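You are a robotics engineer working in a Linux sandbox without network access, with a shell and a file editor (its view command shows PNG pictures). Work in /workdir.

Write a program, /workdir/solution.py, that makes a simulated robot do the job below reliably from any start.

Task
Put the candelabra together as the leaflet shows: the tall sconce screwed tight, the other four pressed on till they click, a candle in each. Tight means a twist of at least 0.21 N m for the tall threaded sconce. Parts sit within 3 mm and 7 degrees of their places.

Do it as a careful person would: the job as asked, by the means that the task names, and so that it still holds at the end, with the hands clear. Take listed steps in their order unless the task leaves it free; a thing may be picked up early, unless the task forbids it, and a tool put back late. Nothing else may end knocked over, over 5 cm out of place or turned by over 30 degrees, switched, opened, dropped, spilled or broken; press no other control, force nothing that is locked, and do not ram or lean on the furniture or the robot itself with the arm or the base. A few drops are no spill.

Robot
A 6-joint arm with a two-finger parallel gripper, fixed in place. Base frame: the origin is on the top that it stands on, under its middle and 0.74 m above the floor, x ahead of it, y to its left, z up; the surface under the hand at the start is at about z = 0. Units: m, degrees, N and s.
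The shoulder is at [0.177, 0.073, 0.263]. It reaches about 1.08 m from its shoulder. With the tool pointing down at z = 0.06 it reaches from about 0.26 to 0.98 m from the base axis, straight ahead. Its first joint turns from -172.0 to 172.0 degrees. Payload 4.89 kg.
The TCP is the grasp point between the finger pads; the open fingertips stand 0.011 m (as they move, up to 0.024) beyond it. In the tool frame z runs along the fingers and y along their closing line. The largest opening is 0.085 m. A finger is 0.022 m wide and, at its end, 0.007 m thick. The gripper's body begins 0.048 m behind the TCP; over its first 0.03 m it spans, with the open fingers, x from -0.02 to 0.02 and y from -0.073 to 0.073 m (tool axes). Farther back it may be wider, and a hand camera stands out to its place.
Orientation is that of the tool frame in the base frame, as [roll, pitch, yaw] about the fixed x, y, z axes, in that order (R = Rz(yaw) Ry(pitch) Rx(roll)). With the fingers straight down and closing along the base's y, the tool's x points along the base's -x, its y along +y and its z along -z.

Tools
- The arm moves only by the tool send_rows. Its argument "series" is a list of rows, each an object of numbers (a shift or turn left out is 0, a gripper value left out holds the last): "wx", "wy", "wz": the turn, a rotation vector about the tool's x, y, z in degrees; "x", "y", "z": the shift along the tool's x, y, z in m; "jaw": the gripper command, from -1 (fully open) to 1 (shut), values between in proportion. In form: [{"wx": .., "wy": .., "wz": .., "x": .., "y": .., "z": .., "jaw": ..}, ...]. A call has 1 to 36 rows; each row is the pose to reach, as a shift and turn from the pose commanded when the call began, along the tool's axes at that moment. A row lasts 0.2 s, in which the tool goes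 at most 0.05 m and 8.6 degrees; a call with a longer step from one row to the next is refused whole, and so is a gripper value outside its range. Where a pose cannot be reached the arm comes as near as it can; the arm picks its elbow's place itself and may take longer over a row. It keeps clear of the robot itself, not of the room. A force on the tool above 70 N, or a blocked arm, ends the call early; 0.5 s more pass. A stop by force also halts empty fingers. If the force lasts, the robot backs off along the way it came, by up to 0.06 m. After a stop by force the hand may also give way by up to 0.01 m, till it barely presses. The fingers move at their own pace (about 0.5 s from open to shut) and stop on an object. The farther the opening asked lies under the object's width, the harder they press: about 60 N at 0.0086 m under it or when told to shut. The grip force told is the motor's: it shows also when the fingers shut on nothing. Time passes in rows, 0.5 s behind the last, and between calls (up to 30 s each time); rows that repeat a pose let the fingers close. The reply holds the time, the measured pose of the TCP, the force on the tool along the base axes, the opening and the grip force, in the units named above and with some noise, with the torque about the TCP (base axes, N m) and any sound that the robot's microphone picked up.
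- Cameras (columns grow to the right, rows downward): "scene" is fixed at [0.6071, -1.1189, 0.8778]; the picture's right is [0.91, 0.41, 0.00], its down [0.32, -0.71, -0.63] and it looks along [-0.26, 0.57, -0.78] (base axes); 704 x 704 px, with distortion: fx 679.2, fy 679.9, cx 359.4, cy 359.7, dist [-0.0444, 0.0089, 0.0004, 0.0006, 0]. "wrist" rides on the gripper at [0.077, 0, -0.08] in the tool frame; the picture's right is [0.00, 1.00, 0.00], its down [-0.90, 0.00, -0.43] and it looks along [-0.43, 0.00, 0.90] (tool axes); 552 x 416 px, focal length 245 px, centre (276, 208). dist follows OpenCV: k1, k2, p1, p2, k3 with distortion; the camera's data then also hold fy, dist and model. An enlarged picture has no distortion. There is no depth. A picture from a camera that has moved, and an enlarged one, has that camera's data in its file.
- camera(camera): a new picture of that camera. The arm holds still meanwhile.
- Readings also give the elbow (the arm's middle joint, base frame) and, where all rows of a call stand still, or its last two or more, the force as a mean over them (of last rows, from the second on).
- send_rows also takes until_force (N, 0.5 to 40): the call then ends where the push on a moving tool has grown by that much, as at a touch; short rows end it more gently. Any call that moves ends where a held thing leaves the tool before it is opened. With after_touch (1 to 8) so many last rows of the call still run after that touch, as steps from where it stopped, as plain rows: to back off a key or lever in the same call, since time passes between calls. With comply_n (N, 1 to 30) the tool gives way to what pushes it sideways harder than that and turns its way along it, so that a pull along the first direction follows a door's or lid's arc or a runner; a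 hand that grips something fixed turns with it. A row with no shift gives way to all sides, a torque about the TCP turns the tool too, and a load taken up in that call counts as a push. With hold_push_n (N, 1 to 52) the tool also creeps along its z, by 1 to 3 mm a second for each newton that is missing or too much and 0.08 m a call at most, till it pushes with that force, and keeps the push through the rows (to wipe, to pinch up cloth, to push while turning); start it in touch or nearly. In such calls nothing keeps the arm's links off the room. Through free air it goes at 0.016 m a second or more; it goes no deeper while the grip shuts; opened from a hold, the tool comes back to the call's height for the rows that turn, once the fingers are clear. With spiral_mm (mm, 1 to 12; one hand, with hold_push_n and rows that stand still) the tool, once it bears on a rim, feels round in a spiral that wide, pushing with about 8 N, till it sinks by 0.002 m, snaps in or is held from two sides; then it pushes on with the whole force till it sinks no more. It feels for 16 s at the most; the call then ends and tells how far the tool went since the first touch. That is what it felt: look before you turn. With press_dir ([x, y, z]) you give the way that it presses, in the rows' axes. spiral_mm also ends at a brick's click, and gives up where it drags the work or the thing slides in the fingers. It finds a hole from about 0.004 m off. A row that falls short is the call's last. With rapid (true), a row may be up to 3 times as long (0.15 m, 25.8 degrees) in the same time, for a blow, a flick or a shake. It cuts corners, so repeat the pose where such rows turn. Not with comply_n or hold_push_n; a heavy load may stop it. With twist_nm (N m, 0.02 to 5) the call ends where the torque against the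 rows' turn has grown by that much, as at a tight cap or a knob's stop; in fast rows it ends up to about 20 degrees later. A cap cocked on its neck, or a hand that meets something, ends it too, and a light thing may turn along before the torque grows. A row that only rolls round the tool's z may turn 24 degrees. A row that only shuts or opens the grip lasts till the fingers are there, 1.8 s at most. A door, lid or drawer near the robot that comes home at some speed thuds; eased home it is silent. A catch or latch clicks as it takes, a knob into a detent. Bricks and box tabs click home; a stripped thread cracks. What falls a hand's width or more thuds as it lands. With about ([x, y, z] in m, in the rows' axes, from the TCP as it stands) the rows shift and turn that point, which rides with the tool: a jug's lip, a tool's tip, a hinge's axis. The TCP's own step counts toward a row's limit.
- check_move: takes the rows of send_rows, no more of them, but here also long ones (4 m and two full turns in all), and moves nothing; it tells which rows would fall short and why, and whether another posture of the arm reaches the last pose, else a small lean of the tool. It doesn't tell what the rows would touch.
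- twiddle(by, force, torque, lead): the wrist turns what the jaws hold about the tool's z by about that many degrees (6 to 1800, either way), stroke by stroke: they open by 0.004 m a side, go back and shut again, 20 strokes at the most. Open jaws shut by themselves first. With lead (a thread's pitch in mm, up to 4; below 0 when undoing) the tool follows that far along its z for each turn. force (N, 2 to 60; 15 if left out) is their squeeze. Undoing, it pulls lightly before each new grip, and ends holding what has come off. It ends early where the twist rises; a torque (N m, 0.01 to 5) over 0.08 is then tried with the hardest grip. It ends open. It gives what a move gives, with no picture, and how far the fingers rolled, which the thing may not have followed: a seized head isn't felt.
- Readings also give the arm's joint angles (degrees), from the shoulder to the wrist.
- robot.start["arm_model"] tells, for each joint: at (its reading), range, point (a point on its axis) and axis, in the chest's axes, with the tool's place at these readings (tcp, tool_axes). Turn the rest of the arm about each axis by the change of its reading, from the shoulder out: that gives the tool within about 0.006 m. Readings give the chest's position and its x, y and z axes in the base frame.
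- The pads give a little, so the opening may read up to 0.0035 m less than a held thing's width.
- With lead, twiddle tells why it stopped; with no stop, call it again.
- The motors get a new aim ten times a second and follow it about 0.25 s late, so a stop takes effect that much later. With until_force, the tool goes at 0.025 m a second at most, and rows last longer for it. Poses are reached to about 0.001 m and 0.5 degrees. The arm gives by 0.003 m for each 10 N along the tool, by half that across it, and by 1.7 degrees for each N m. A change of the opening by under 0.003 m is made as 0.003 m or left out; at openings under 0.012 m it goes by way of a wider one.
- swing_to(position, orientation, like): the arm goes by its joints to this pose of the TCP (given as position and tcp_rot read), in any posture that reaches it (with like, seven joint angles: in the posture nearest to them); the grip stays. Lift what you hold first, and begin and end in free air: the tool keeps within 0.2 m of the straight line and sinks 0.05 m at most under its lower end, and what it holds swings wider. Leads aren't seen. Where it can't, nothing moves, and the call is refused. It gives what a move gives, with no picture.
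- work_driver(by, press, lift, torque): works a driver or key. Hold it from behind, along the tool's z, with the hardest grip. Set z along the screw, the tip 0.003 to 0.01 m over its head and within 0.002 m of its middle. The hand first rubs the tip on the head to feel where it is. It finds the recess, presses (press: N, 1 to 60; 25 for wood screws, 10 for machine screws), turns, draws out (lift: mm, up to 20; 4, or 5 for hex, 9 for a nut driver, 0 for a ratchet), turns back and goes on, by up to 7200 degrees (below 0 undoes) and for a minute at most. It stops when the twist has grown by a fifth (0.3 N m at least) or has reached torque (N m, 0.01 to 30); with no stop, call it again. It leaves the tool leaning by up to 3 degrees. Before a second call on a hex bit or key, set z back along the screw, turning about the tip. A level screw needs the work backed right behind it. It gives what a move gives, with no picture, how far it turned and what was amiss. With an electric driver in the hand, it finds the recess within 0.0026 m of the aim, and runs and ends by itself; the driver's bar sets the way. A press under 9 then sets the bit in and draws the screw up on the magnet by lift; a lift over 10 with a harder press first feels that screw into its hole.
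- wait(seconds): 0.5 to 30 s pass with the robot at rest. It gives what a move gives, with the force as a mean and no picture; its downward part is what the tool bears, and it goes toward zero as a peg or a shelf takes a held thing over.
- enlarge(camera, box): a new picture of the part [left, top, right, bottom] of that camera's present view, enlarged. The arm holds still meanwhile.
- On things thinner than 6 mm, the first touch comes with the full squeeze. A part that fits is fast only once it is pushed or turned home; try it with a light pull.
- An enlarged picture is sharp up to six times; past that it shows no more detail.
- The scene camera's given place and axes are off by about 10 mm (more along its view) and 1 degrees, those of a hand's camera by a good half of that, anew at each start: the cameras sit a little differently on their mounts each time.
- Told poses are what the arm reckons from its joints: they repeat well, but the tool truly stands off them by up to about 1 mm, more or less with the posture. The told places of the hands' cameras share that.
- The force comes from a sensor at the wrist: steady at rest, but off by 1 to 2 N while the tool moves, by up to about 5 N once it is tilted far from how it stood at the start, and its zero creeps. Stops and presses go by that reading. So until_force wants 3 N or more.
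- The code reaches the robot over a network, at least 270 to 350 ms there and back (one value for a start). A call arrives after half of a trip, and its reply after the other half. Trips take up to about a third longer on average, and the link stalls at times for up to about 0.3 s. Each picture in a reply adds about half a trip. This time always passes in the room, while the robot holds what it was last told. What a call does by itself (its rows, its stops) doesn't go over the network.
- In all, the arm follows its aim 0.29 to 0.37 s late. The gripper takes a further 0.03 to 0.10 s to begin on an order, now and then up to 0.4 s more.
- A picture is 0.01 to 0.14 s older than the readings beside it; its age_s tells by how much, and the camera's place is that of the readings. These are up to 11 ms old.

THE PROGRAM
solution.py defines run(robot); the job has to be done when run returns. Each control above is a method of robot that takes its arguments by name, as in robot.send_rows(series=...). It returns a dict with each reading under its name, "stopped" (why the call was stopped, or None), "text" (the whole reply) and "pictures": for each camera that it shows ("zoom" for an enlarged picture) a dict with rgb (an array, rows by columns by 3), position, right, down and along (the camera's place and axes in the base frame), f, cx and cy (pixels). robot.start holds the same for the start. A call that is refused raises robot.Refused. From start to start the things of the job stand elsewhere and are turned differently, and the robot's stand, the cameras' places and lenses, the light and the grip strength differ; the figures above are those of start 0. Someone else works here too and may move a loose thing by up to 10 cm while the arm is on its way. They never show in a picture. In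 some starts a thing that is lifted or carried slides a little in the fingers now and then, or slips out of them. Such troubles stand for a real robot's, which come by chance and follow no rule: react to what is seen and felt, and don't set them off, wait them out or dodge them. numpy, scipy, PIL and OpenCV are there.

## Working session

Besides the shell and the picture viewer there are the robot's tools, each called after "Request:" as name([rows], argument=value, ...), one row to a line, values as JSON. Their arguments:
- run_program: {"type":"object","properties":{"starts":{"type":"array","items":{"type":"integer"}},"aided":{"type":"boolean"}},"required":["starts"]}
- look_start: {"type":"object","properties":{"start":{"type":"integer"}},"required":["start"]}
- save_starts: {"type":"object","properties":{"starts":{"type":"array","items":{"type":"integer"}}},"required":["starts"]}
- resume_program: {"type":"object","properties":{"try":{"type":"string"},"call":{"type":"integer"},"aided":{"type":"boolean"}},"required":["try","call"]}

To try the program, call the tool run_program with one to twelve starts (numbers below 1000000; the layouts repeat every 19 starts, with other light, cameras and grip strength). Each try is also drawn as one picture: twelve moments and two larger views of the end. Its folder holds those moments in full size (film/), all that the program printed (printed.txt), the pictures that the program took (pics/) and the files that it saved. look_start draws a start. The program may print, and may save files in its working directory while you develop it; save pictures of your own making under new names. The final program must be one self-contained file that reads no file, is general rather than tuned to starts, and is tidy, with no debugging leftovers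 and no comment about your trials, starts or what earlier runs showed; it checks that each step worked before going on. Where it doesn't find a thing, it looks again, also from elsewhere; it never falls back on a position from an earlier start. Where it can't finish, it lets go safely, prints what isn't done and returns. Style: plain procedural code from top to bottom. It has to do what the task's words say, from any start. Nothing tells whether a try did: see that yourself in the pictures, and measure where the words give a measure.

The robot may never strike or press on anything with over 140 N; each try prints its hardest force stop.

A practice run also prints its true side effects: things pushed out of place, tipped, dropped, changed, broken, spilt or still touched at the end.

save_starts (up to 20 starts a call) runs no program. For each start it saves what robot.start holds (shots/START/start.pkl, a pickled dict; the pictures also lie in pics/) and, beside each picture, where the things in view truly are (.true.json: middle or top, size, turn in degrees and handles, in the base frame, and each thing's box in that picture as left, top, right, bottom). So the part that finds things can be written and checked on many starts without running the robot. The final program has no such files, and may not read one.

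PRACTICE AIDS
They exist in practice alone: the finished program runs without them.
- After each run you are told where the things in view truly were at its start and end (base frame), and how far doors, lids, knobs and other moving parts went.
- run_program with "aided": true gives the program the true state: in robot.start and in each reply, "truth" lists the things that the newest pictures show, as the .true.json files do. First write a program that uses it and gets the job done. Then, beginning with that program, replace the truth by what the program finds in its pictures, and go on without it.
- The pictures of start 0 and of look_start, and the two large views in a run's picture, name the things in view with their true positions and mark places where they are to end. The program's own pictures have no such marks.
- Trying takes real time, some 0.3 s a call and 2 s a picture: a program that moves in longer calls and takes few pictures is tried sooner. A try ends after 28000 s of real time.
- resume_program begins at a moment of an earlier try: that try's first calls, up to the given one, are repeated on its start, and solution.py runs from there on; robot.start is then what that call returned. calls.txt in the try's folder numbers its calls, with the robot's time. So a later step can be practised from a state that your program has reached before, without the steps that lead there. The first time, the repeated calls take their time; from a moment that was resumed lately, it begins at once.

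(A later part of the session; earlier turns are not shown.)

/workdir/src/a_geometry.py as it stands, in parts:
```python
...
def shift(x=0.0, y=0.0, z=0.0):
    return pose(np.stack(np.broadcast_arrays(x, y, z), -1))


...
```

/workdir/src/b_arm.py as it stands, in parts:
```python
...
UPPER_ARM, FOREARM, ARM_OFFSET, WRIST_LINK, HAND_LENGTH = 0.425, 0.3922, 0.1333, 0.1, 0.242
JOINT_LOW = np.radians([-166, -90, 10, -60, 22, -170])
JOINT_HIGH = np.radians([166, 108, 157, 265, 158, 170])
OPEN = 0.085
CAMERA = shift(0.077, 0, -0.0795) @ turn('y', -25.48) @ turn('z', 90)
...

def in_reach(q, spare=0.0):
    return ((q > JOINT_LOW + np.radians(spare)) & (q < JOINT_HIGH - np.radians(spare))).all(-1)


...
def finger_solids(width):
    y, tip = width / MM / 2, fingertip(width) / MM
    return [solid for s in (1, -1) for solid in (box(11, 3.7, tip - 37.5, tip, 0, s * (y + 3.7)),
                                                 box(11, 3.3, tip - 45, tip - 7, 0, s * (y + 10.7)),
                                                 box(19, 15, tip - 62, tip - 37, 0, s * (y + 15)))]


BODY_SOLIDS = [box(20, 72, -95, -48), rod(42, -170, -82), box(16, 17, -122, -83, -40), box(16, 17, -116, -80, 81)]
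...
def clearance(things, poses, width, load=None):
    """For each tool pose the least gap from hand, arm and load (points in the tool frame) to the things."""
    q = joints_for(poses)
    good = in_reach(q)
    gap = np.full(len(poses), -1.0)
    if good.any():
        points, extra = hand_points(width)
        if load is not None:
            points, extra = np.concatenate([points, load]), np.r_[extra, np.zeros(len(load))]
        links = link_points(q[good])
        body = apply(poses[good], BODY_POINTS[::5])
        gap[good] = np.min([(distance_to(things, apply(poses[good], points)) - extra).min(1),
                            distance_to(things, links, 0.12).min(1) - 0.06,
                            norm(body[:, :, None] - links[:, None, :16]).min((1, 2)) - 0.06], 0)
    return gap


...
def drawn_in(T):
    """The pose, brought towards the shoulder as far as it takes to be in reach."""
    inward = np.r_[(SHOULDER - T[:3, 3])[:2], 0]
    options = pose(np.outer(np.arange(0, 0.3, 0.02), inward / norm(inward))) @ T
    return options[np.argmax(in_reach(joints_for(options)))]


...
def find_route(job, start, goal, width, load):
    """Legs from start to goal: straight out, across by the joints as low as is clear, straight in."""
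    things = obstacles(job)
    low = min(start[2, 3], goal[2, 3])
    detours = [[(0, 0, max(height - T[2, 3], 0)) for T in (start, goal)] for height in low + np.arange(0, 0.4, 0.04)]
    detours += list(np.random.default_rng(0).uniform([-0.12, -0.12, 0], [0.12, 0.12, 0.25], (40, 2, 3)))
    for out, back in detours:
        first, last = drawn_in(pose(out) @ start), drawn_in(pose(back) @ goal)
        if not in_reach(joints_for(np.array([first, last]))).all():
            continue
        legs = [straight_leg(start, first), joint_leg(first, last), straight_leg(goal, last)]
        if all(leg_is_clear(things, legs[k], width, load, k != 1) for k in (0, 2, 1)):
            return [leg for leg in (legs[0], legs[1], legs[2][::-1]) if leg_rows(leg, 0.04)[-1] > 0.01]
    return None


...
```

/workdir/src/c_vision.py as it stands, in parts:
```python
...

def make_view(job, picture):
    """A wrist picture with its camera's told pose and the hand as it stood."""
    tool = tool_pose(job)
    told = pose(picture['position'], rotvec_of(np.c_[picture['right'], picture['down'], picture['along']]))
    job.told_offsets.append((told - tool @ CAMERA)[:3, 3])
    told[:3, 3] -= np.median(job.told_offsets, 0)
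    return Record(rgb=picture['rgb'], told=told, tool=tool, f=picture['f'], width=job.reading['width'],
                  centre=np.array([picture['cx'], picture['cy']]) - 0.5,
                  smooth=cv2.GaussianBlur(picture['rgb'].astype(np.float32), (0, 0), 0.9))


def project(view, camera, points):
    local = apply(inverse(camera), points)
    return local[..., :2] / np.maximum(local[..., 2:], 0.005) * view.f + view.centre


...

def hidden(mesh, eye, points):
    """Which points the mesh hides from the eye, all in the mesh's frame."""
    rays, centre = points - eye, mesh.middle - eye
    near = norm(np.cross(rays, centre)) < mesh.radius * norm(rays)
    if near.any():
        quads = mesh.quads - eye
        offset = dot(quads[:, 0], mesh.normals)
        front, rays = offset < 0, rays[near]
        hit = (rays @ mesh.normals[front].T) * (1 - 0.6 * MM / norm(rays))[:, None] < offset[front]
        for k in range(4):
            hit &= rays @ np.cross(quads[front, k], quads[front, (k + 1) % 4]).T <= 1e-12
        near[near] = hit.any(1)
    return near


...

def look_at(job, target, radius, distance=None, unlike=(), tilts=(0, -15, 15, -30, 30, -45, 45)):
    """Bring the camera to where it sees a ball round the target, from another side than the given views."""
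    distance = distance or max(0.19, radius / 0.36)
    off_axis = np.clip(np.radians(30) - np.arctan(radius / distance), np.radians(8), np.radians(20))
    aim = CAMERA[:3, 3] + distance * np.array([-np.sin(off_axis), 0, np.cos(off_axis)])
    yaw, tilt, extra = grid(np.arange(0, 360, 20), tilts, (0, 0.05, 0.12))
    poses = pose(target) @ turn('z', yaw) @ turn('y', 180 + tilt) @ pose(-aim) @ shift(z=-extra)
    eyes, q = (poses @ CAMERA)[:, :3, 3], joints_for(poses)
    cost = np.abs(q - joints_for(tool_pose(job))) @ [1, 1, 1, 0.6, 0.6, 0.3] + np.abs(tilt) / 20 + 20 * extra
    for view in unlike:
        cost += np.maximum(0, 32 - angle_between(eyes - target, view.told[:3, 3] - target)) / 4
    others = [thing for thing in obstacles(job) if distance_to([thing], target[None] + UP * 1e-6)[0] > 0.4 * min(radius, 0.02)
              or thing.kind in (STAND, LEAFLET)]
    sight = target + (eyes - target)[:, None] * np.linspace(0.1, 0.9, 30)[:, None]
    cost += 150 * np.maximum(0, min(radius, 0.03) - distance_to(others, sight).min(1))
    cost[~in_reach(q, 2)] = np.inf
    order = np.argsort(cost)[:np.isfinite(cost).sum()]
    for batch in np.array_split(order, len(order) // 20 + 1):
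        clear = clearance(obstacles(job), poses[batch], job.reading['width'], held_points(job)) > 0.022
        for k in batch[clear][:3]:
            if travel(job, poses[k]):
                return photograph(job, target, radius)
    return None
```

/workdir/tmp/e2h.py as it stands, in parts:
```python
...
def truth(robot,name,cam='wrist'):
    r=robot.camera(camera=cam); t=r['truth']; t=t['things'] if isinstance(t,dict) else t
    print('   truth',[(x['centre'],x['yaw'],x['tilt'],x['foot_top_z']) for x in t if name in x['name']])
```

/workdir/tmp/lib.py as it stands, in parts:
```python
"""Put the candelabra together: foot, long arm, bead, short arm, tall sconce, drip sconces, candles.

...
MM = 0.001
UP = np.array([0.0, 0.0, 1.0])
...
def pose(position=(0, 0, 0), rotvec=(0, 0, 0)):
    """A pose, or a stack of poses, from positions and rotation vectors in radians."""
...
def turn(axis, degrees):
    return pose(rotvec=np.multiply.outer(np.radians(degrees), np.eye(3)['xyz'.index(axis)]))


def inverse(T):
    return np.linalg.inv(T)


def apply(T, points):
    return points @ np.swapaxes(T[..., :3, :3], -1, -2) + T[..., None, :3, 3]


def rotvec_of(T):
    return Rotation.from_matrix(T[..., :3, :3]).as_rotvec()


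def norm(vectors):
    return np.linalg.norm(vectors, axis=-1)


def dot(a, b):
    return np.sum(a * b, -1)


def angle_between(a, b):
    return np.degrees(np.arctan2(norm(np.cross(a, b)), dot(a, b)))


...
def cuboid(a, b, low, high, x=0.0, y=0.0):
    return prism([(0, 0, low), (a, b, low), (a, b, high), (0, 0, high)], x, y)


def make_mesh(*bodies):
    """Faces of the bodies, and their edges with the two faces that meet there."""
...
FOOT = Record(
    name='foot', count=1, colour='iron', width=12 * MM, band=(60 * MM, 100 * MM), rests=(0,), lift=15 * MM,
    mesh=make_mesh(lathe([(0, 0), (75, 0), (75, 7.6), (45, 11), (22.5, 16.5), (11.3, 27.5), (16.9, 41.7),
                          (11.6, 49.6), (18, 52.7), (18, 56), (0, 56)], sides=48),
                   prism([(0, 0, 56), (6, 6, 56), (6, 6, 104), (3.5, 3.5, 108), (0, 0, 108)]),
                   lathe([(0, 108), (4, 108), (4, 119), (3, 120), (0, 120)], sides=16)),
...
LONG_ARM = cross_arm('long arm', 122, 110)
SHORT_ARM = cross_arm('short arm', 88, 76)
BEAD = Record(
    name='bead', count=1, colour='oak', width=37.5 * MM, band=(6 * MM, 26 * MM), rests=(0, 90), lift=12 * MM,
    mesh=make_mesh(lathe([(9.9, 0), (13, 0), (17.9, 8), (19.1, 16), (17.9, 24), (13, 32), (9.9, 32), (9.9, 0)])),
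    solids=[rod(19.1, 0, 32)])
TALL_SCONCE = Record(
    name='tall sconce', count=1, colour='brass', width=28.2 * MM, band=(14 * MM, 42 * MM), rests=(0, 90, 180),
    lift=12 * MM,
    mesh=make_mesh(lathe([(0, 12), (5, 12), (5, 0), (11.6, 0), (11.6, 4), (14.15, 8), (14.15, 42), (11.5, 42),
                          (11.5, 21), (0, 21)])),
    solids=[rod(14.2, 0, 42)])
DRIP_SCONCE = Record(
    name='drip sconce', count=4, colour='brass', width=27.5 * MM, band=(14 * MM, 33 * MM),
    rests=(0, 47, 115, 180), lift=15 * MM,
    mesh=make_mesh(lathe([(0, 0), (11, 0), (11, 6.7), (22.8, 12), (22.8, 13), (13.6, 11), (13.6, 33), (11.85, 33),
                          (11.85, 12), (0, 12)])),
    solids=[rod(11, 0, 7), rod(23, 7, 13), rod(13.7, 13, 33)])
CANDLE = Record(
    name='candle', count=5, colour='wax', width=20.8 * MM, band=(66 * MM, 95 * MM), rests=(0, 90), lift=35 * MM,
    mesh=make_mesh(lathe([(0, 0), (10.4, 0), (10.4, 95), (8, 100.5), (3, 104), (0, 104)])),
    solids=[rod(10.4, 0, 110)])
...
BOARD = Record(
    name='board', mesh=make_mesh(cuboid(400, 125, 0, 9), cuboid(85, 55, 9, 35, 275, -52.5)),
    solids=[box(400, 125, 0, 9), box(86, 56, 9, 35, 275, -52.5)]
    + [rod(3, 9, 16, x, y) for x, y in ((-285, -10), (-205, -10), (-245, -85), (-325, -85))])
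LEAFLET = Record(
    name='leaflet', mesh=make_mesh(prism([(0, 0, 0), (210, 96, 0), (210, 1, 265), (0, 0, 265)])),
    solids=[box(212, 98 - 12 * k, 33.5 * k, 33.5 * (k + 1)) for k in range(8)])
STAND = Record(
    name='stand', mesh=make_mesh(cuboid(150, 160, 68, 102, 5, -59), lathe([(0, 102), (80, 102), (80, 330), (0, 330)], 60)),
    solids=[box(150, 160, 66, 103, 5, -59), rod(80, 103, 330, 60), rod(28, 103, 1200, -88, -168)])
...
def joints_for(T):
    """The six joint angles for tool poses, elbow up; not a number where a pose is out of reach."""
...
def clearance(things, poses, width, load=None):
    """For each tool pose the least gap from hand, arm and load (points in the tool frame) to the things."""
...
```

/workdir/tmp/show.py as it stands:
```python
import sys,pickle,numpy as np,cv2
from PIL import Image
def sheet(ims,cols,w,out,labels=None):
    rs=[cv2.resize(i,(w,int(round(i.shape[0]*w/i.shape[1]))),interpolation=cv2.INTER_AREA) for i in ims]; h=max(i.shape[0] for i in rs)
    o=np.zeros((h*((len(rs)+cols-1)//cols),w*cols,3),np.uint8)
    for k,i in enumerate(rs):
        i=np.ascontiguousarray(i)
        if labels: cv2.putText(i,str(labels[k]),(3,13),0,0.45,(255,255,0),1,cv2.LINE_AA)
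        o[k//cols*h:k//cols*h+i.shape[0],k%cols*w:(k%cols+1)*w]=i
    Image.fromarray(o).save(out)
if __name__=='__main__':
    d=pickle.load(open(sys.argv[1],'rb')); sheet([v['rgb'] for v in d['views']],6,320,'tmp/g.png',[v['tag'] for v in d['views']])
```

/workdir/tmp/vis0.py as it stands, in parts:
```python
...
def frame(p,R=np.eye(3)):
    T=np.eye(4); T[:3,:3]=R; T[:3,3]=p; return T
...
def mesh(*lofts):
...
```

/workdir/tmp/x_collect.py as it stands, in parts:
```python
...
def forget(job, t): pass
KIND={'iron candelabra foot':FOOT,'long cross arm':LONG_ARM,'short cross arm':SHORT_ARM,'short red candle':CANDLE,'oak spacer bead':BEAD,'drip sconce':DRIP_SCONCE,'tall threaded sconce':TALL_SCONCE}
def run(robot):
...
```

```bash
cd /workdir && cat > tmp/t2.py <<'E'
import sys,time,pickle; sys.path.insert(0,'/workdir/tmp')
from lib import *
np.set_printoptions(suppress=True,precision=4,linewidth=200)
d=pickle.load(open('runs/021_start18/data.pkl','rb'))
for v in d['views'][-4:]:
    T=v['tool']; q=joints_for(T); print(v['tag'],T[:3,3],T[:3,2],np.degrees(q),clearance([Record(kind=STAND,T=pose())],T[None],0.085))
E
python tmp/t2.py; tail -5 runs/021_start18/calls.txt
```

```text
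cal [ 0.2924 -0.6638  0.2305] [ 0.4006  0.1442 -0.9048] [-89.8242  34.0518  78.4427 103.515   66.354   67.8595] [0.055]
cal [ 0.4173 -0.5836  0.2162] [-0.078  -0.4122 -0.9078] [-64.6988  27.2197 100.5222 148.2361 104.28    32.7727] [0.055]
cal [ 0.507  -0.6556  0.1844] [-0.3973  0.144  -0.9063] [-60.537   64.0158  27.753   72.2742 105.9676 -37.4211] [0.055]
tile [ 0.3523 -0.8089  0.4006] [-0.1978 -0.1643 -0.9664] [ -75.2614   59.6972    8.4704   74.5771  103.4796 -116.1065] [-1.]
22 45.8 s enlarge
23 49.2 s send_rows
24 49.5 s enlarge
25 81.4 s send_rows
26 82.7 s send_rows
```

```bash
cd /workdir && python - <<'E'
p='src/b_arm.py'; s=open(p).read()
s=s.replace("""JOINT_LOW = np.radians([-166, -90, 10, -60, 22, -170])
JOINT_HIGH = np.radians([166, 108, 157, 265, 158, 170])
""","""JOINT_LOW = np.radians([-166, -90, 3, -60, 22, -170])
JOINT_HIGH = np.radians([166, 108, 157, 265, 158, 170])
JOINT_SPARE = np.radians([2, 2, 12, 2, 2, 3])
""")
s=s.replace("""def in_reach(q, spare=0.0):
    return ((q > JOINT_LOW + np.radians(spare)) & (q < JOINT_HIGH - np.radians(spare))).all(-1)
""","""def in_reach(q, spare=JOINT_SPARE):
    return ((q > JOINT_LOW + spare) & (q < JOINT_HIGH - spare)).all(-1)
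""")
s=s.replace("    good = in_reach(q)\n","    good = in_reach(q, 0)\n")
s=s.replace("""    return options[np.argmax(in_reach(joints_for(options)))]""","""    return options[np.argmax(in_reach(joints_for(options), JOINT_SPARE / 2))]""")
s=s.replace("if not in_reach(joints_for(np.array([first, last]))).all():","if not in_reach(joints_for(np.array([first, last])), 0).all():")
open(p,'w').write(s)
p='src/c_vision.py'; s=open(p).read()
s=s.replace("cost[~in_reach(q, 2)] = np.inf","cost[~in_reach(q)] = np.inf")
a=s.index("def hidden(")
b=s.index("def look_at(")
s=s[:a]+s[b:]
open(p,'w').write(s)
E
cat > src/d_measure.py <<'E'


# ---------------------------------------------------------------- measuring

def hidden(mesh, eye, points):
    """Which points the mesh hides from the eye, all in the mesh's frame."""
    rays, centre = points - eye, mesh.middle - eye
    near = norm(np.cross(rays, centre)) < mesh.radius * norm(rays)
    if near.any():
        quads = mesh.quads - eye
        offset = dot(quads[:, 0], mesh.normals)
        front, rays = offset < 0, rays[near]
        hit = (rays @ mesh.normals[front].T) * (1 - 0.6 * MM / norm(rays))[:, None] < offset[front]
        for k in range(4):
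            hit &= rays @ np.cross(quads[front, k], quads[front, (k + 1) % 4]).T <= 1e-12
        near[near] = hit.any(1)
    return near


def in_picture(view, pixels, border=0):
    return ((pixels > border) & (pixels < np.array(view.rgb.shape[1::-1]) - 1 - border)).all(-1)


def outline(view, camera, mesh, T, blockers):
    """Points on a mesh's edges in sight, their pixels, the edges' directions, and the share in sight."""
    eye = camera[:3, 3]
    local_eye = apply(inverse(T), eye)[0]
    front = (dot(local_eye - mesh.quads[:, 0], mesh.normals) > 0)[mesh.faces]
    ends = apply(T, mesh.ends[(front[:, 0] != front[:, 1]) | (front[:, 0] & mesh.sharp)])
    steps = np.diff(project(view, camera, ends), axis=1)[:, 0]
    run = np.r_[0, np.cumsum(norm(steps) + 1e-9)]
    at = np.interp(np.arange(0.5, run[-1], max(4, run[-1] / 1000)), run, np.arange(len(run)))
    k = at.astype(int)
    points = ends[k, 0] + (at - k)[:, None] * (ends[k, 1] - ends[k, 0])
    pixels = project(view, camera, points)
    own = ~hidden(mesh, local_eye, apply(inverse(T), points))
    seen = own & in_picture(view, pixels, 4)
    for other in [view.hand, *blockers]:
        into = inverse(other.T)
        seen[seen] = ~hidden(other.kind.mesh, apply(into, eye)[0], apply(into, points[seen]))
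    along = steps[k[seen]]
    return points[seen], pixels[seen], along / norm(along)[:, None], seen.sum() / max(own.sum(), 1)


def edges_across(view, pixels, along, reach):
    """Where the picture has edges on lines across an outline, and how distinct they are."""
    across, t = along[:, ::-1] * [1, -1], np.arange(-reach - 2, reach + 3.0)
    profile = 0
    for side in (-2, 0, 2):
        at = ((pixels + side * along)[:, None] + t[:, None] * across[:, None]).astype(np.float32)
        profile += cv2.remap(view.smooth, at, None, cv2.INTER_LINEAR, borderMode=cv2.BORDER_REPLICATE) / 3
    slope = norm((profile[:, 2:] - profile[:, :-2]) / (profile.mean(1, keepdims=True) + 25))
    left, middle, right = slope[:, :-2], slope[:, 1:-1], slope[:, 2:]
    peak = (middle > left) & (middle >= right)
    offsets = t[2:-2] + peak * 0.5 * (left - right) / np.minimum(left - 2 * middle + right, -1e-9)
    return across, offsets, peak * middle ** 2 / (middle ** 2 + 0.1 ** 2)


def fit(job, thing, views, doubt, scales=(2, 1, 0.5, 0.3), others=None, mount_doubt=1e-9):
    """Fit a thing's pose (and perhaps the camera's mount) to the edges in the views.

    The doubt gives the spread of the present pose: shifts in mm and turns in degrees, in the thing's
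    own axes. Edges are sought at each of the scales (mm) in turn. The answer holds the new pose, the
    share of its outline that lies on edges, and the share that is in sight.
    """
    others = [other for other in job.things if other is not thing] if others is None else others
    spread = np.r_[np.multiply(doubt, [MM] * 3 + [np.radians(1)] * 3), np.full(3, mount_doubt), np.full(3, 2 * mount_doubt)]
    middle, state = pose(thing.kind.mesh.middle), np.zeros(12)
    T, mount, match, sight = thing.T, job.mount, [[0.0]], []
    for scale in scales:
        terms, sight = [], []
        for view in views:
            camera = view.told @ mount
            points, pixels, along, share = outline(view, camera, thing.kind.mesh, T, others)
            sight.append(share)
            if len(points) < 8:
                continue
            seen, own = apply(inverse(camera), points), apply(inverse(T @ middle), points)
            zoom = view.f / seen[:, 2:]
            reach = int(np.clip(3 * scale * MM * np.median(zoom), 4, 60))
            across, offsets, strength = edges_across(view, pixels, along, reach)
            pull = np.c_[across, -dot(across, seen[:, :2]) / seen[:, 2]] * zoom
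            push = pull @ camera[:3, :3].T @ T[:3, :3]
            slopes = np.c_[push, np.cross(own, push), -pull, -np.cross(seen, pull)]
            terms.append((slopes, offsets + (slopes @ state)[:, None], strength, np.maximum(scale * MM * zoom, 0.8)))
        for _ in range(5 if terms else 0):
            normal, wanted, match = np.diag(spread ** -2.0), np.zeros(12), []
            for slopes, offsets, strength, width in terms:
                odds = strength * np.exp(-0.5 * ((offsets - (slopes @ state)[:, None]) / width) ** 2)
                weight = 0.1 / (odds.sum(1) + 0.15) / width[:, 0] ** 2
                normal += slopes.T @ (slopes * (weight * odds.sum(1))[:, None])
                wanted += slopes.T @ (weight * dot(odds, offsets))
                match.append(odds.max(1))
            state = np.linalg.solve(normal, wanted)
        T = thing.T @ middle @ pose(state[:3], state[3:6]) @ inverse(middle)
        mount = job.mount @ pose(state[6:9], state[9:])
    return Record(kind=thing.kind, T=T, mount=mount, match=np.concatenate(match).mean(), sight=np.mean(sight))
E
python - <<'E'
p='/workdir/src/c_vision.py'; s=open(p).read()
s=s.replace("""    return Record(rgb=picture['rgb'], told=told, tool=tool, f=picture['f'], width=job.reading['width'],
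                  centre=np.array([picture['cx'], picture['cy']]) - 0.5,
                  smooth=cv2.GaussianBlur(picture['rgb'].astype(np.float32), (0, 0), 0.9))
""","""    return Record(rgb=picture['rgb'], told=told, hand=Record(kind=hand_kind(job.reading['width']), T=tool),
                  f=picture['f'], centre=np.array([picture['cx'], picture['cy']]) - 0.5,
                  smooth=cv2.GaussianBlur(picture['rgb'].astype(np.float32), (0, 0), 0.9))
""")
s=s.replace('''def make_view(job, picture):''','''def hand_kind(width):
    solids = finger_solids(width) + BODY_SOLIDS[:1]
    bodies = [cuboid(a, b, z - c, z + c, x, y) for x, y, z, a, b, c, _ in np.array(solids) / MM]
    return Record(mesh=make_mesh(*bodies), solids=solids)


def make_view(job, picture):''')
open(p,'w').write(s)
E
cat > tmp/mk.sh <<'E'
cd /workdir; cat src/[a-y]_*.py > tmp/lib.py
E
cat > tmp/dev.py <<'E'
import sys,time,pickle,glob,json; sys.path.insert(0,'/workdir/tmp')
from lib import *
from show import sheet
np.set_printoptions(suppress=True,precision=2,linewidth=220)
KIND={'iron candelabra foot':FOOT,'long cross arm':LONG_ARM,'short cross arm':SHORT_ARM,'short red candle':CANDLE,'oak spacer bead':BEAD,'drip sconce':DRIP_SCONCE,'tall threaded sconce':TALL_SCONCE,'blue felt board':BOARD,'candelabra leaflet':LEAFLET}
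def as_view(v):
    return Record(tag=v['tag'],c=v.get('c'),rgb=v['rgb'],told=v['told'],hand=Record(kind=hand_kind(v['width']),T=v['tool']),f=v['f'],centre=v['centre'],smooth=cv2.GaussianBlur(v['rgb'].astype(np.float32),(0,0),0.9))
def load(s):
    f=sorted(glob.glob(f'/workdir/runs/0[12][019]_start{s}/data.pkl'))[-1]; d=pickle.load(open(f,'rb'))
    views=[as_view(v) for v in d['views']]
    ts=[]
    for grp in (d['truth'],d['tw'],d['tsc']):
        for t in (grp['things'] if isinstance(grp,dict) else grp):
            if not any(u['name']==t['name'] and norm(np.subtract(u['centre'],t['centre']))<0.005 for u in ts): ts.append(t)
    things=[Record(kind=STAND,T=pose())]
    for t in ts:
        k=KIND[t['name']]; R=turn('z',t['yaw'])
        if k is TALL_SCONCE: R=R@turn('y',90)
        T=pose(t['centre'])@R@pose(-k.mesh.middle)
        if k is CANDLE: T[2,3]=0.013
        if k is BOARD: T[2,3]=0
        things.append(Record(kind=k,T=T,truth=t))
    return Record(things=things,mount=pose(),held=None,views=views,scene=d['scene'])
def draw(job,view,things,scale=1,mount=None,blockers=None):
    im=cv2.resize(view.rgb,None,fx=scale,fy=scale,interpolation=cv2.INTER_CUBIC)
    for t in things:
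        _,uv,_,_=outline(view,view.told@(job.mount if mount is None else mount),t.kind.mesh,t.T,[o for o in things if o is not t] if blockers is None else blockers)
        for u in (uv+0.5)*scale-0.5: cv2.circle(im,(int(u[0]*16),int(u[1]*16)),12,(0,255,0),-1,cv2.LINE_AA,4)
    return im
def first(job,kind): return [t for t in job.things if t.kind is kind][0]
def yaw_of(T): return np.degrees(np.arctan2(T[1,0],T[0,0]))
def tilt_of(T): return angle_between(T[:3,2],UP)
E
sh tmp/mk.sh; cat > tmp/t4.py <<'E'
from dev import *
M={}
for s in range(19):
    job=load(s); foot=first(job,FOOT); vs=[v for v in job.views if v.tag=='cal']; T0=foot.T; t=time.time()
    r=fit(job,foot,vs,[10,10,10,5,5,0.01],(5,3,2,1.2,0.7),others=[],mount_doubt=0.005)
    foot.T=r.T; job.mount=r.mount
    r=fit(job,foot,vs,[10,10,10,5,5,5],(0.7,0.5,0.3,0.3),others=[],mount_doubt=0.005)
    c=apply(r.T,FOOT.mesh.middle)[0]
    print(s,len(vs),'mount',r.mount[:3,3]*1000,np.degrees(rotvec_of(r.mount)),'dc',(c-foot.truth['centre'])*1000,'tilt %.1f/%.1f dyaw %.1f match %.2f sight %.2f t %.1f'%(tilt_of(r.T),foot.truth['tilt'],(yaw_of(r.T)-foot.truth['yaw']+45)%90-45,r.match,r.sight,time.time()-t))
    M[s]=(r.mount,r.T)
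pickle.dump(M,open('tmp/mounts.pkl','wb'))
E
python tmp/t4.py
```

```text
0 8 mount [ 0.76  6.66 -3.72] [0.33 0.44 0.72] dc [ 0.16 -0.01 -1.05] tilt 0.1/0.0 dyaw 0.3 match 0.70 sight 0.97 t 0.5
1 8 mount [ 2.2  -0.01  9.75] [ 0.08 -0.04  0.06] dc [-0.05  0.16 -0.98] tilt 6.5/6.0 dyaw 0.2 match 0.66 sight 0.96 t 0.5
2 8 mount [-2.9  -5.97 -9.23] [0.15 0.51 0.12] dc [ 0.1  -0.37 -0.36] tilt 0.0/0.0 dyaw -0.1 match 0.62 sight 1.00 t 0.4
3 8 mount [-4.03  2.   -7.76] [0.34 0.68 0.2 ] dc [-0.59 -0.2  -0.49] tilt 4.2/4.0 dyaw 0.2 match 0.65 sight 1.00 t 0.4
4 8 mount [-0.17 -1.97 15.47] [0.   0.37 0.2 ] dc [-0.14 -1.07 -0.51] tilt 0.3/0.0 dyaw -0.2 match 0.65 sight 0.95 t 0.4
5 8 mount [-4.78  4.17  1.75] [-0.23 -0.39  0.15] dc [-0.66  0.37 -1.34] tilt 0.0/0.0 dyaw 0.3 match 0.76 sight 0.96 t 0.4
6 8 mount [-2.78  0.51  3.41] [-0.16  0.4  -0.45] dc [ 0.57  0.14 -0.1 ] tilt 0.0/0.0 dyaw 0.0 match 0.68 sight 0.97 t 0.4
7 8 mount [-0.62  0.38  5.64] [ 0.67 -0.76 -0.47] dc [-0.92 -0.81 -0.25] tilt 0.1/0.0 dyaw 0.4 match 0.72 sight 0.97 t 0.4
8 8 mount [-3.59 -7.78  8.66] [0.03 0.09 0.1 ] dc [-0.13 -0.14 -0.25] tilt 0.1/0.0 dyaw -0.4 match 0.72 sight 0.99 t 0.4
9 8 mount [-0.21  1.39 -3.88] [-0.49 -0.16 -0.15] dc [ 0.72 -0.17  0.05] tilt 0.1/0.0 dyaw -0.2 match 0.67 sight 0.97 t 0.5
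10 8 mount [2.64 0.53 0.41] [-0.46 -0.9   0.38] dc [ 0.17  0.46 -0.61] tilt 0.1/0.0 dyaw -0.3 match 0.71 sight 0.97 t 0.4
11 8 mount [-3.5   2.89 -5.14] [ 0.02 -0.18 -0.38] dc [-0.25 -0.58 -0.47] tilt 0.1/0.0 dyaw -0.3 match 0.72 sight 0.98 t 0.4
12 8 mount [1.86 1.28 2.13] [ 0.17 -0.15  0.05] dc [ 0.29  0.1  -0.07] tilt 0.0/0.0 dyaw 0.1 match 0.74 sight 0.97 t 0.5
13 8 mount [-2.09 -1.68  7.38] [-0.32  0.2  -0.21] dc [-0.21 -1.13 -1.03] tilt 0.2/0.0 dyaw -0.4 match 0.69 sight 0.96 t 0.4
14 8 mount [1.38 6.63 0.  ] [-0.24 -0.15 -0.4 ] dc [-0.12  0.1  -0.45] tilt 0.1/0.0 dyaw 0.7 match 0.74 sight 0.96 t 0.4
15 8 mount [-0.67 -2.79 -1.62] [-0.06 -0.54  0.03] dc [ 0.05 -0.55 -0.43] tilt 0.1/0.0 dyaw -0.4 match 0.72 sight 1.00 t 0.5
16 8 mount [-0.41  4.05  1.6 ] [-0.44  0.31 -0.01] dc [-0.63  0.36 -0.69] tilt 6.7/7.0 dyaw 0.2 match 0.67 sight 0.95 t 0.4
17 8 mount [ 0.68  0.68 11.09] [-0.52  0.25  0.53] dc [ 0.37 -0.22 -0.17] tilt 0.1/0.0 dyaw -0.1 match 0.72 sight 0.95 t 0.4
18 8 mount [ 3.98 -2.59  0.94] [-0.03  0.02 -0.1 ] dc [-0.11 -0.17 -0.7 ] tilt 0.1/0.0 dyaw 0.0 match 0.74 sight 0.99 t 0.4
```

```bash
cd /workdir && cat >> tmp/dev.py <<'E'
def loadcal(s):
    job=load(s); job.mount,first(job,FOOT).T=pickle.load(open('/workdir/tmp/mounts.pkl','rb'))[s]; return job
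E
cat > tmp/t5.py <<'E'
from dev import *
ims=[]
for s in (1,9,12):
    job=loadcal(s)
    for v in [job.views[0]]+[v for v in job.views if v.tag=='tile'][:3]:
        im=draw(job,v,job.things,2)
        B=first(job,BOARD).T
        for sol in BOARD.solids[2:]:
            u=(project(v,v.told@job.mount,apply(B,sol[:3]))[0]+0.5)*2-0.5
            cv2.circle(im,(int(u[0]),int(u[1])),9,(255,0,0),1)
        ims.append(im)
sheet([ims[k] for k in (0,1,2,4,5,7,8,9,10)],3,660,'tmp/g.png')
E
python tmp/t5.py
```

```text
Traceback (most recent call last):
  File "/workdir/tmp/t5.py", line 7, in <module>
    B=first(job,BOARD).T
      ~~~~~^^^^^^^^^^^
  File "/workdir/tmp/dev.py", line 30, in first
    def first(job,kind): return [t for t in job.things if t.kind is kind][0]
                                ~~~~~~~~~~~~~~~~~~~~~~~~~~~~~~~~~~~~~~~~~^^^
IndexError: list index out of range
```

View /workdir/tmp/g.png

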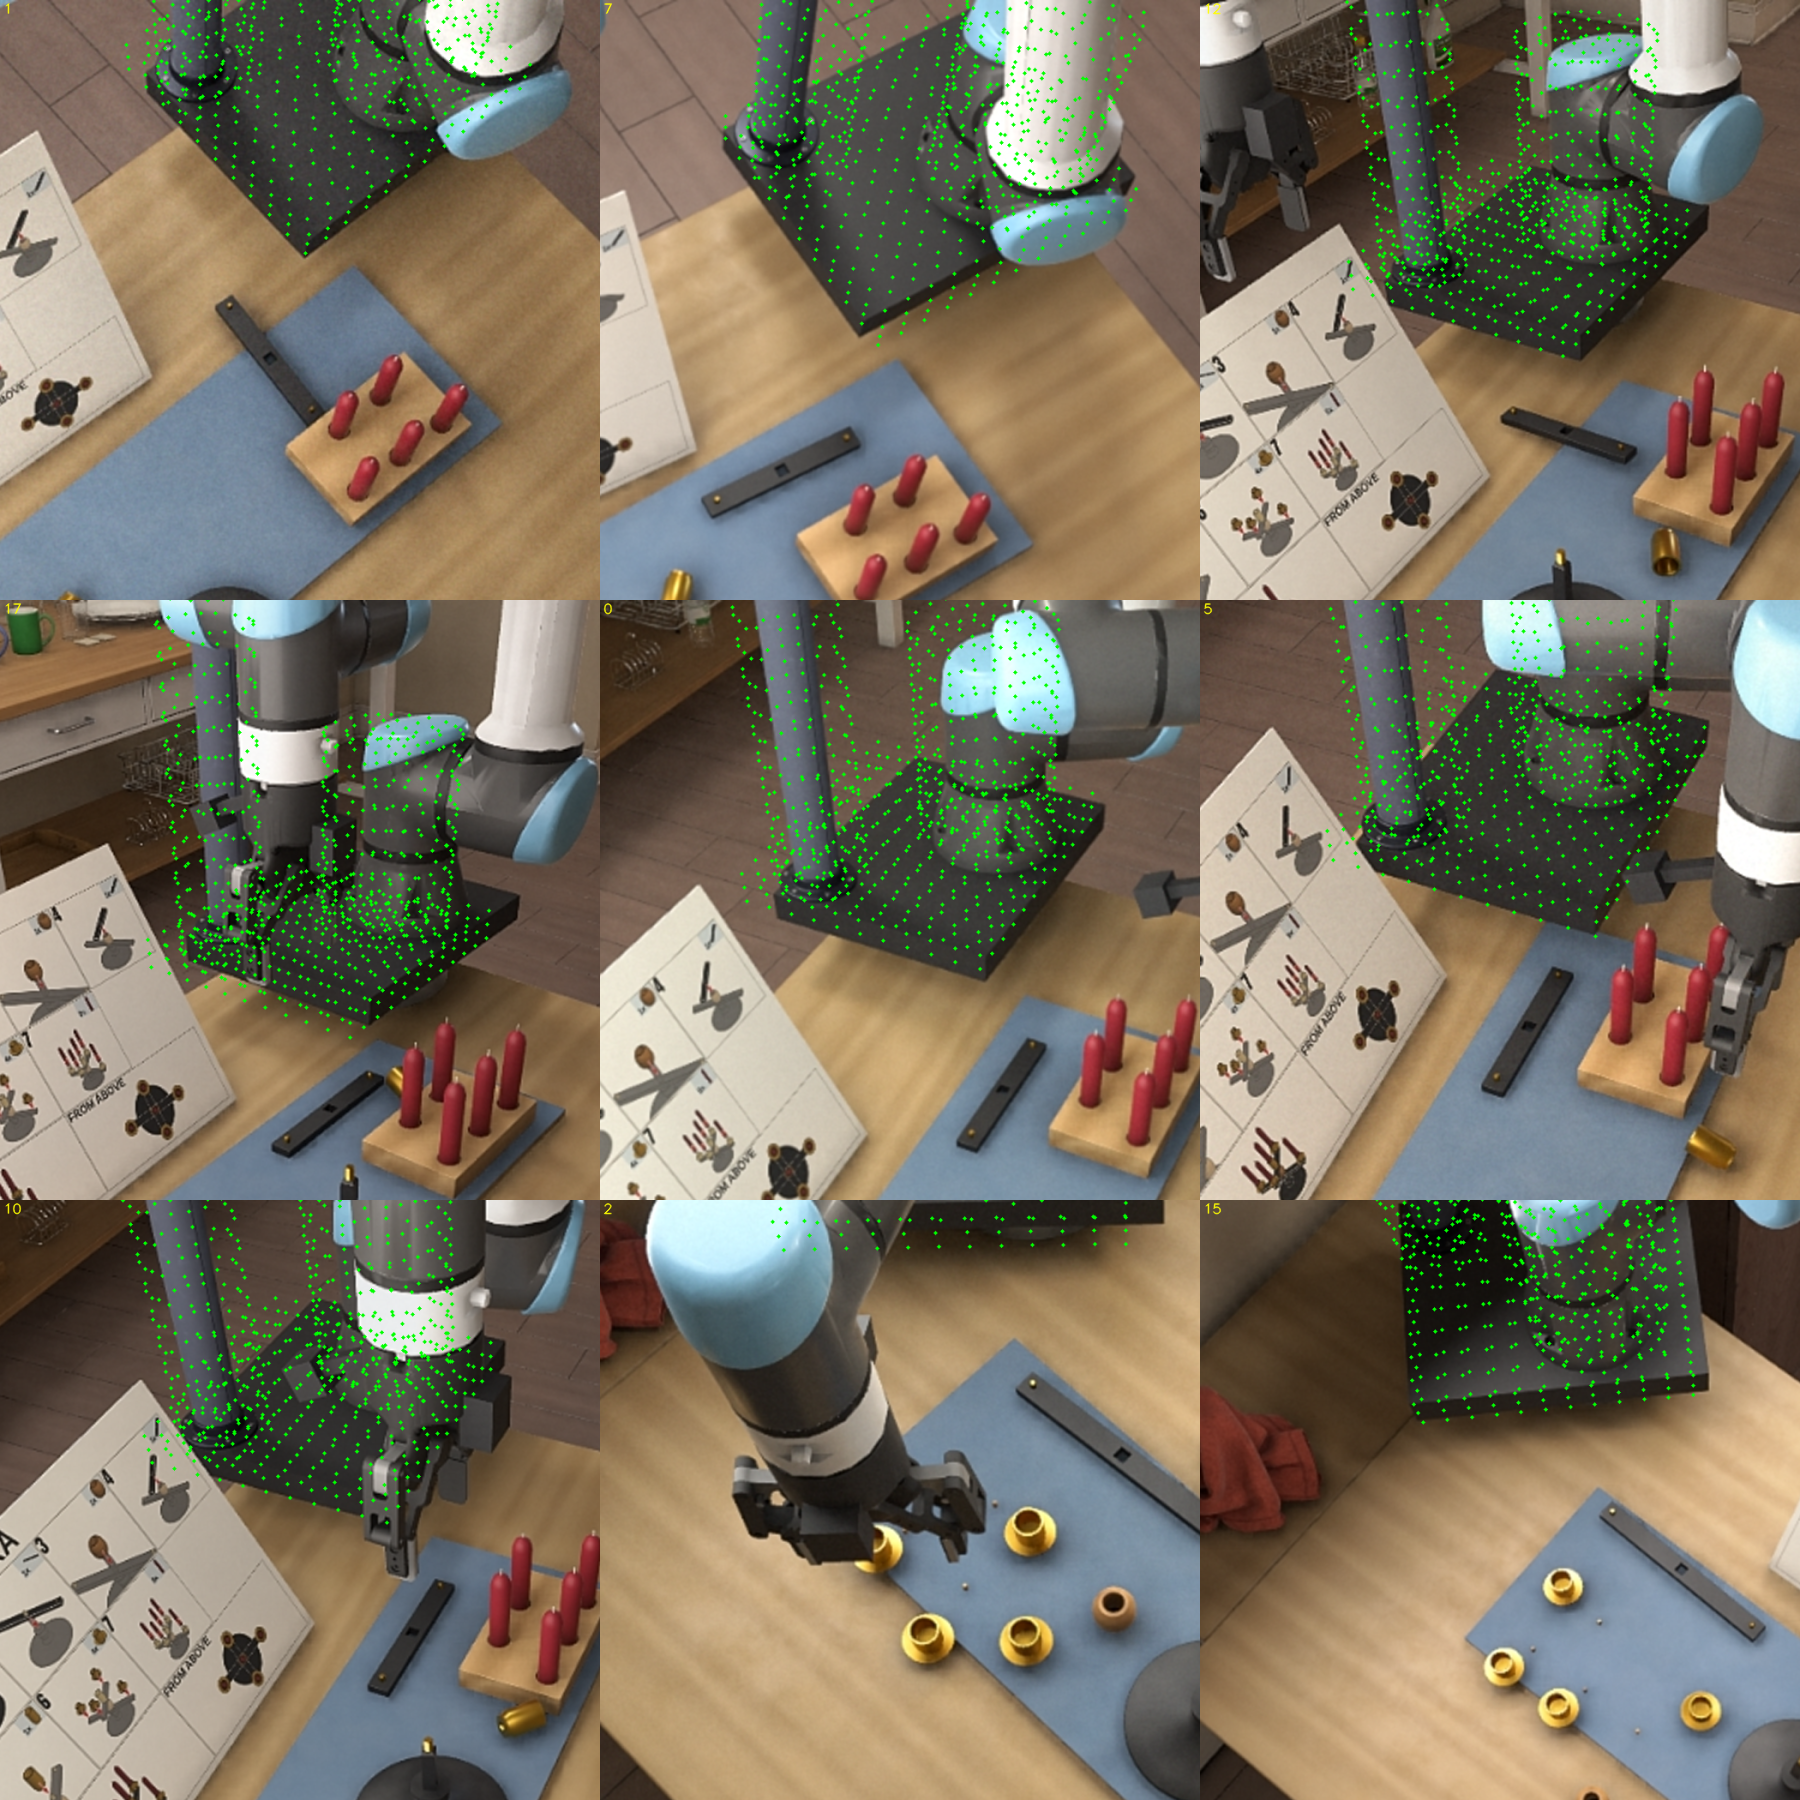

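```bash
cd /workdir && python - <<'E'
p='tmp/dev.py'; s=open(p).read()
s=s.replace("    return Record(things=things,mount","""    if not any(t.kind is BOARD for t in things): things.append(Record(kind=BOARD,T=d['B'],truth=None))
    L={9:(0.013,-0.56,90),11:(-0.081,-0.49,92),14:(0.017,-0.489,88),13:(-0.005,-0.434,87),5:(-0.085,-0.483,92),6:(0.037,-0.507,95),15:(0.425,0.399,47)}
    if not any(t.kind is LEAFLET for t in things):
        if s in L: things.append(Record(kind=LEAFLET,T=shift(*L[s][:2])@turn('z',L[s][2]),truth=None))
        else: print('no leaflet truth',s)
    return Record(things=things,mount""")
open(p,'w').write(s)
E
python tmp/t5.py; python - <<'E'
import sys; sys.path.insert(0,'tmp')
from dev import *
for s in range(19):
    j=load(s); B=first(j,BOARD).T
    L=[t for t in j.things if t.kind is LEAFLET]
    print(s,len(j.things),[( (inverse(B)@t.T)[:2,3]*1000,round(yaw_of(inverse(B)@t.T)), t.truth and t.truth['size']) for t in L])
E
```

```text
no leaflet truth 0
0 16 []
1 17 [(array([-69., 272.]), -2, [0.42, 0.193, 0.265])]
no leaflet truth 2
2 16 []
no leaflet truth 3
3 16 []
no leaflet truth 4
4 16 []
5 17 [(array([ 67., 280.]), 2, None)]
6 17 [(array([ 43., 258.]), 5, None)]
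7 17 [(array([-44.6, 254.6]), -4, [0.42, 0.193, 0.265])]
8 17 [(array([-53., 275.]), 1, [0.42, 0.193, 0.265])]
9 17 [(array([-10., 282.]), 0, None)]
10 17 [(array([  8., 279.]), 1, [0.42, 0.193, 0.265])]
11 17 [(array([ 60., 276.]), 2, None)]
12 17 [(array([-31., 270.]), 0, [0.42, 0.193, 0.265])]
13 17 [(array([ 16., 250.]), -3, [0.42, 0.193, 0.265])]
14 17 [(array([ 61., 278.]), -2, None)]
15 17 [(array([ 32.75, 276.59]), 2, [0.42, 0.193, 0.265])]
16 17 [(array([ -0., 277.]), 1, [0.42, 0.193, 0.265])]
17 17 [(array([-10., 266.]), 3, [0.42, 0.193, 0.265])]
18 17 [(array([-66., 260.]), 2, [0.42, 0.193, 0.265])]
```

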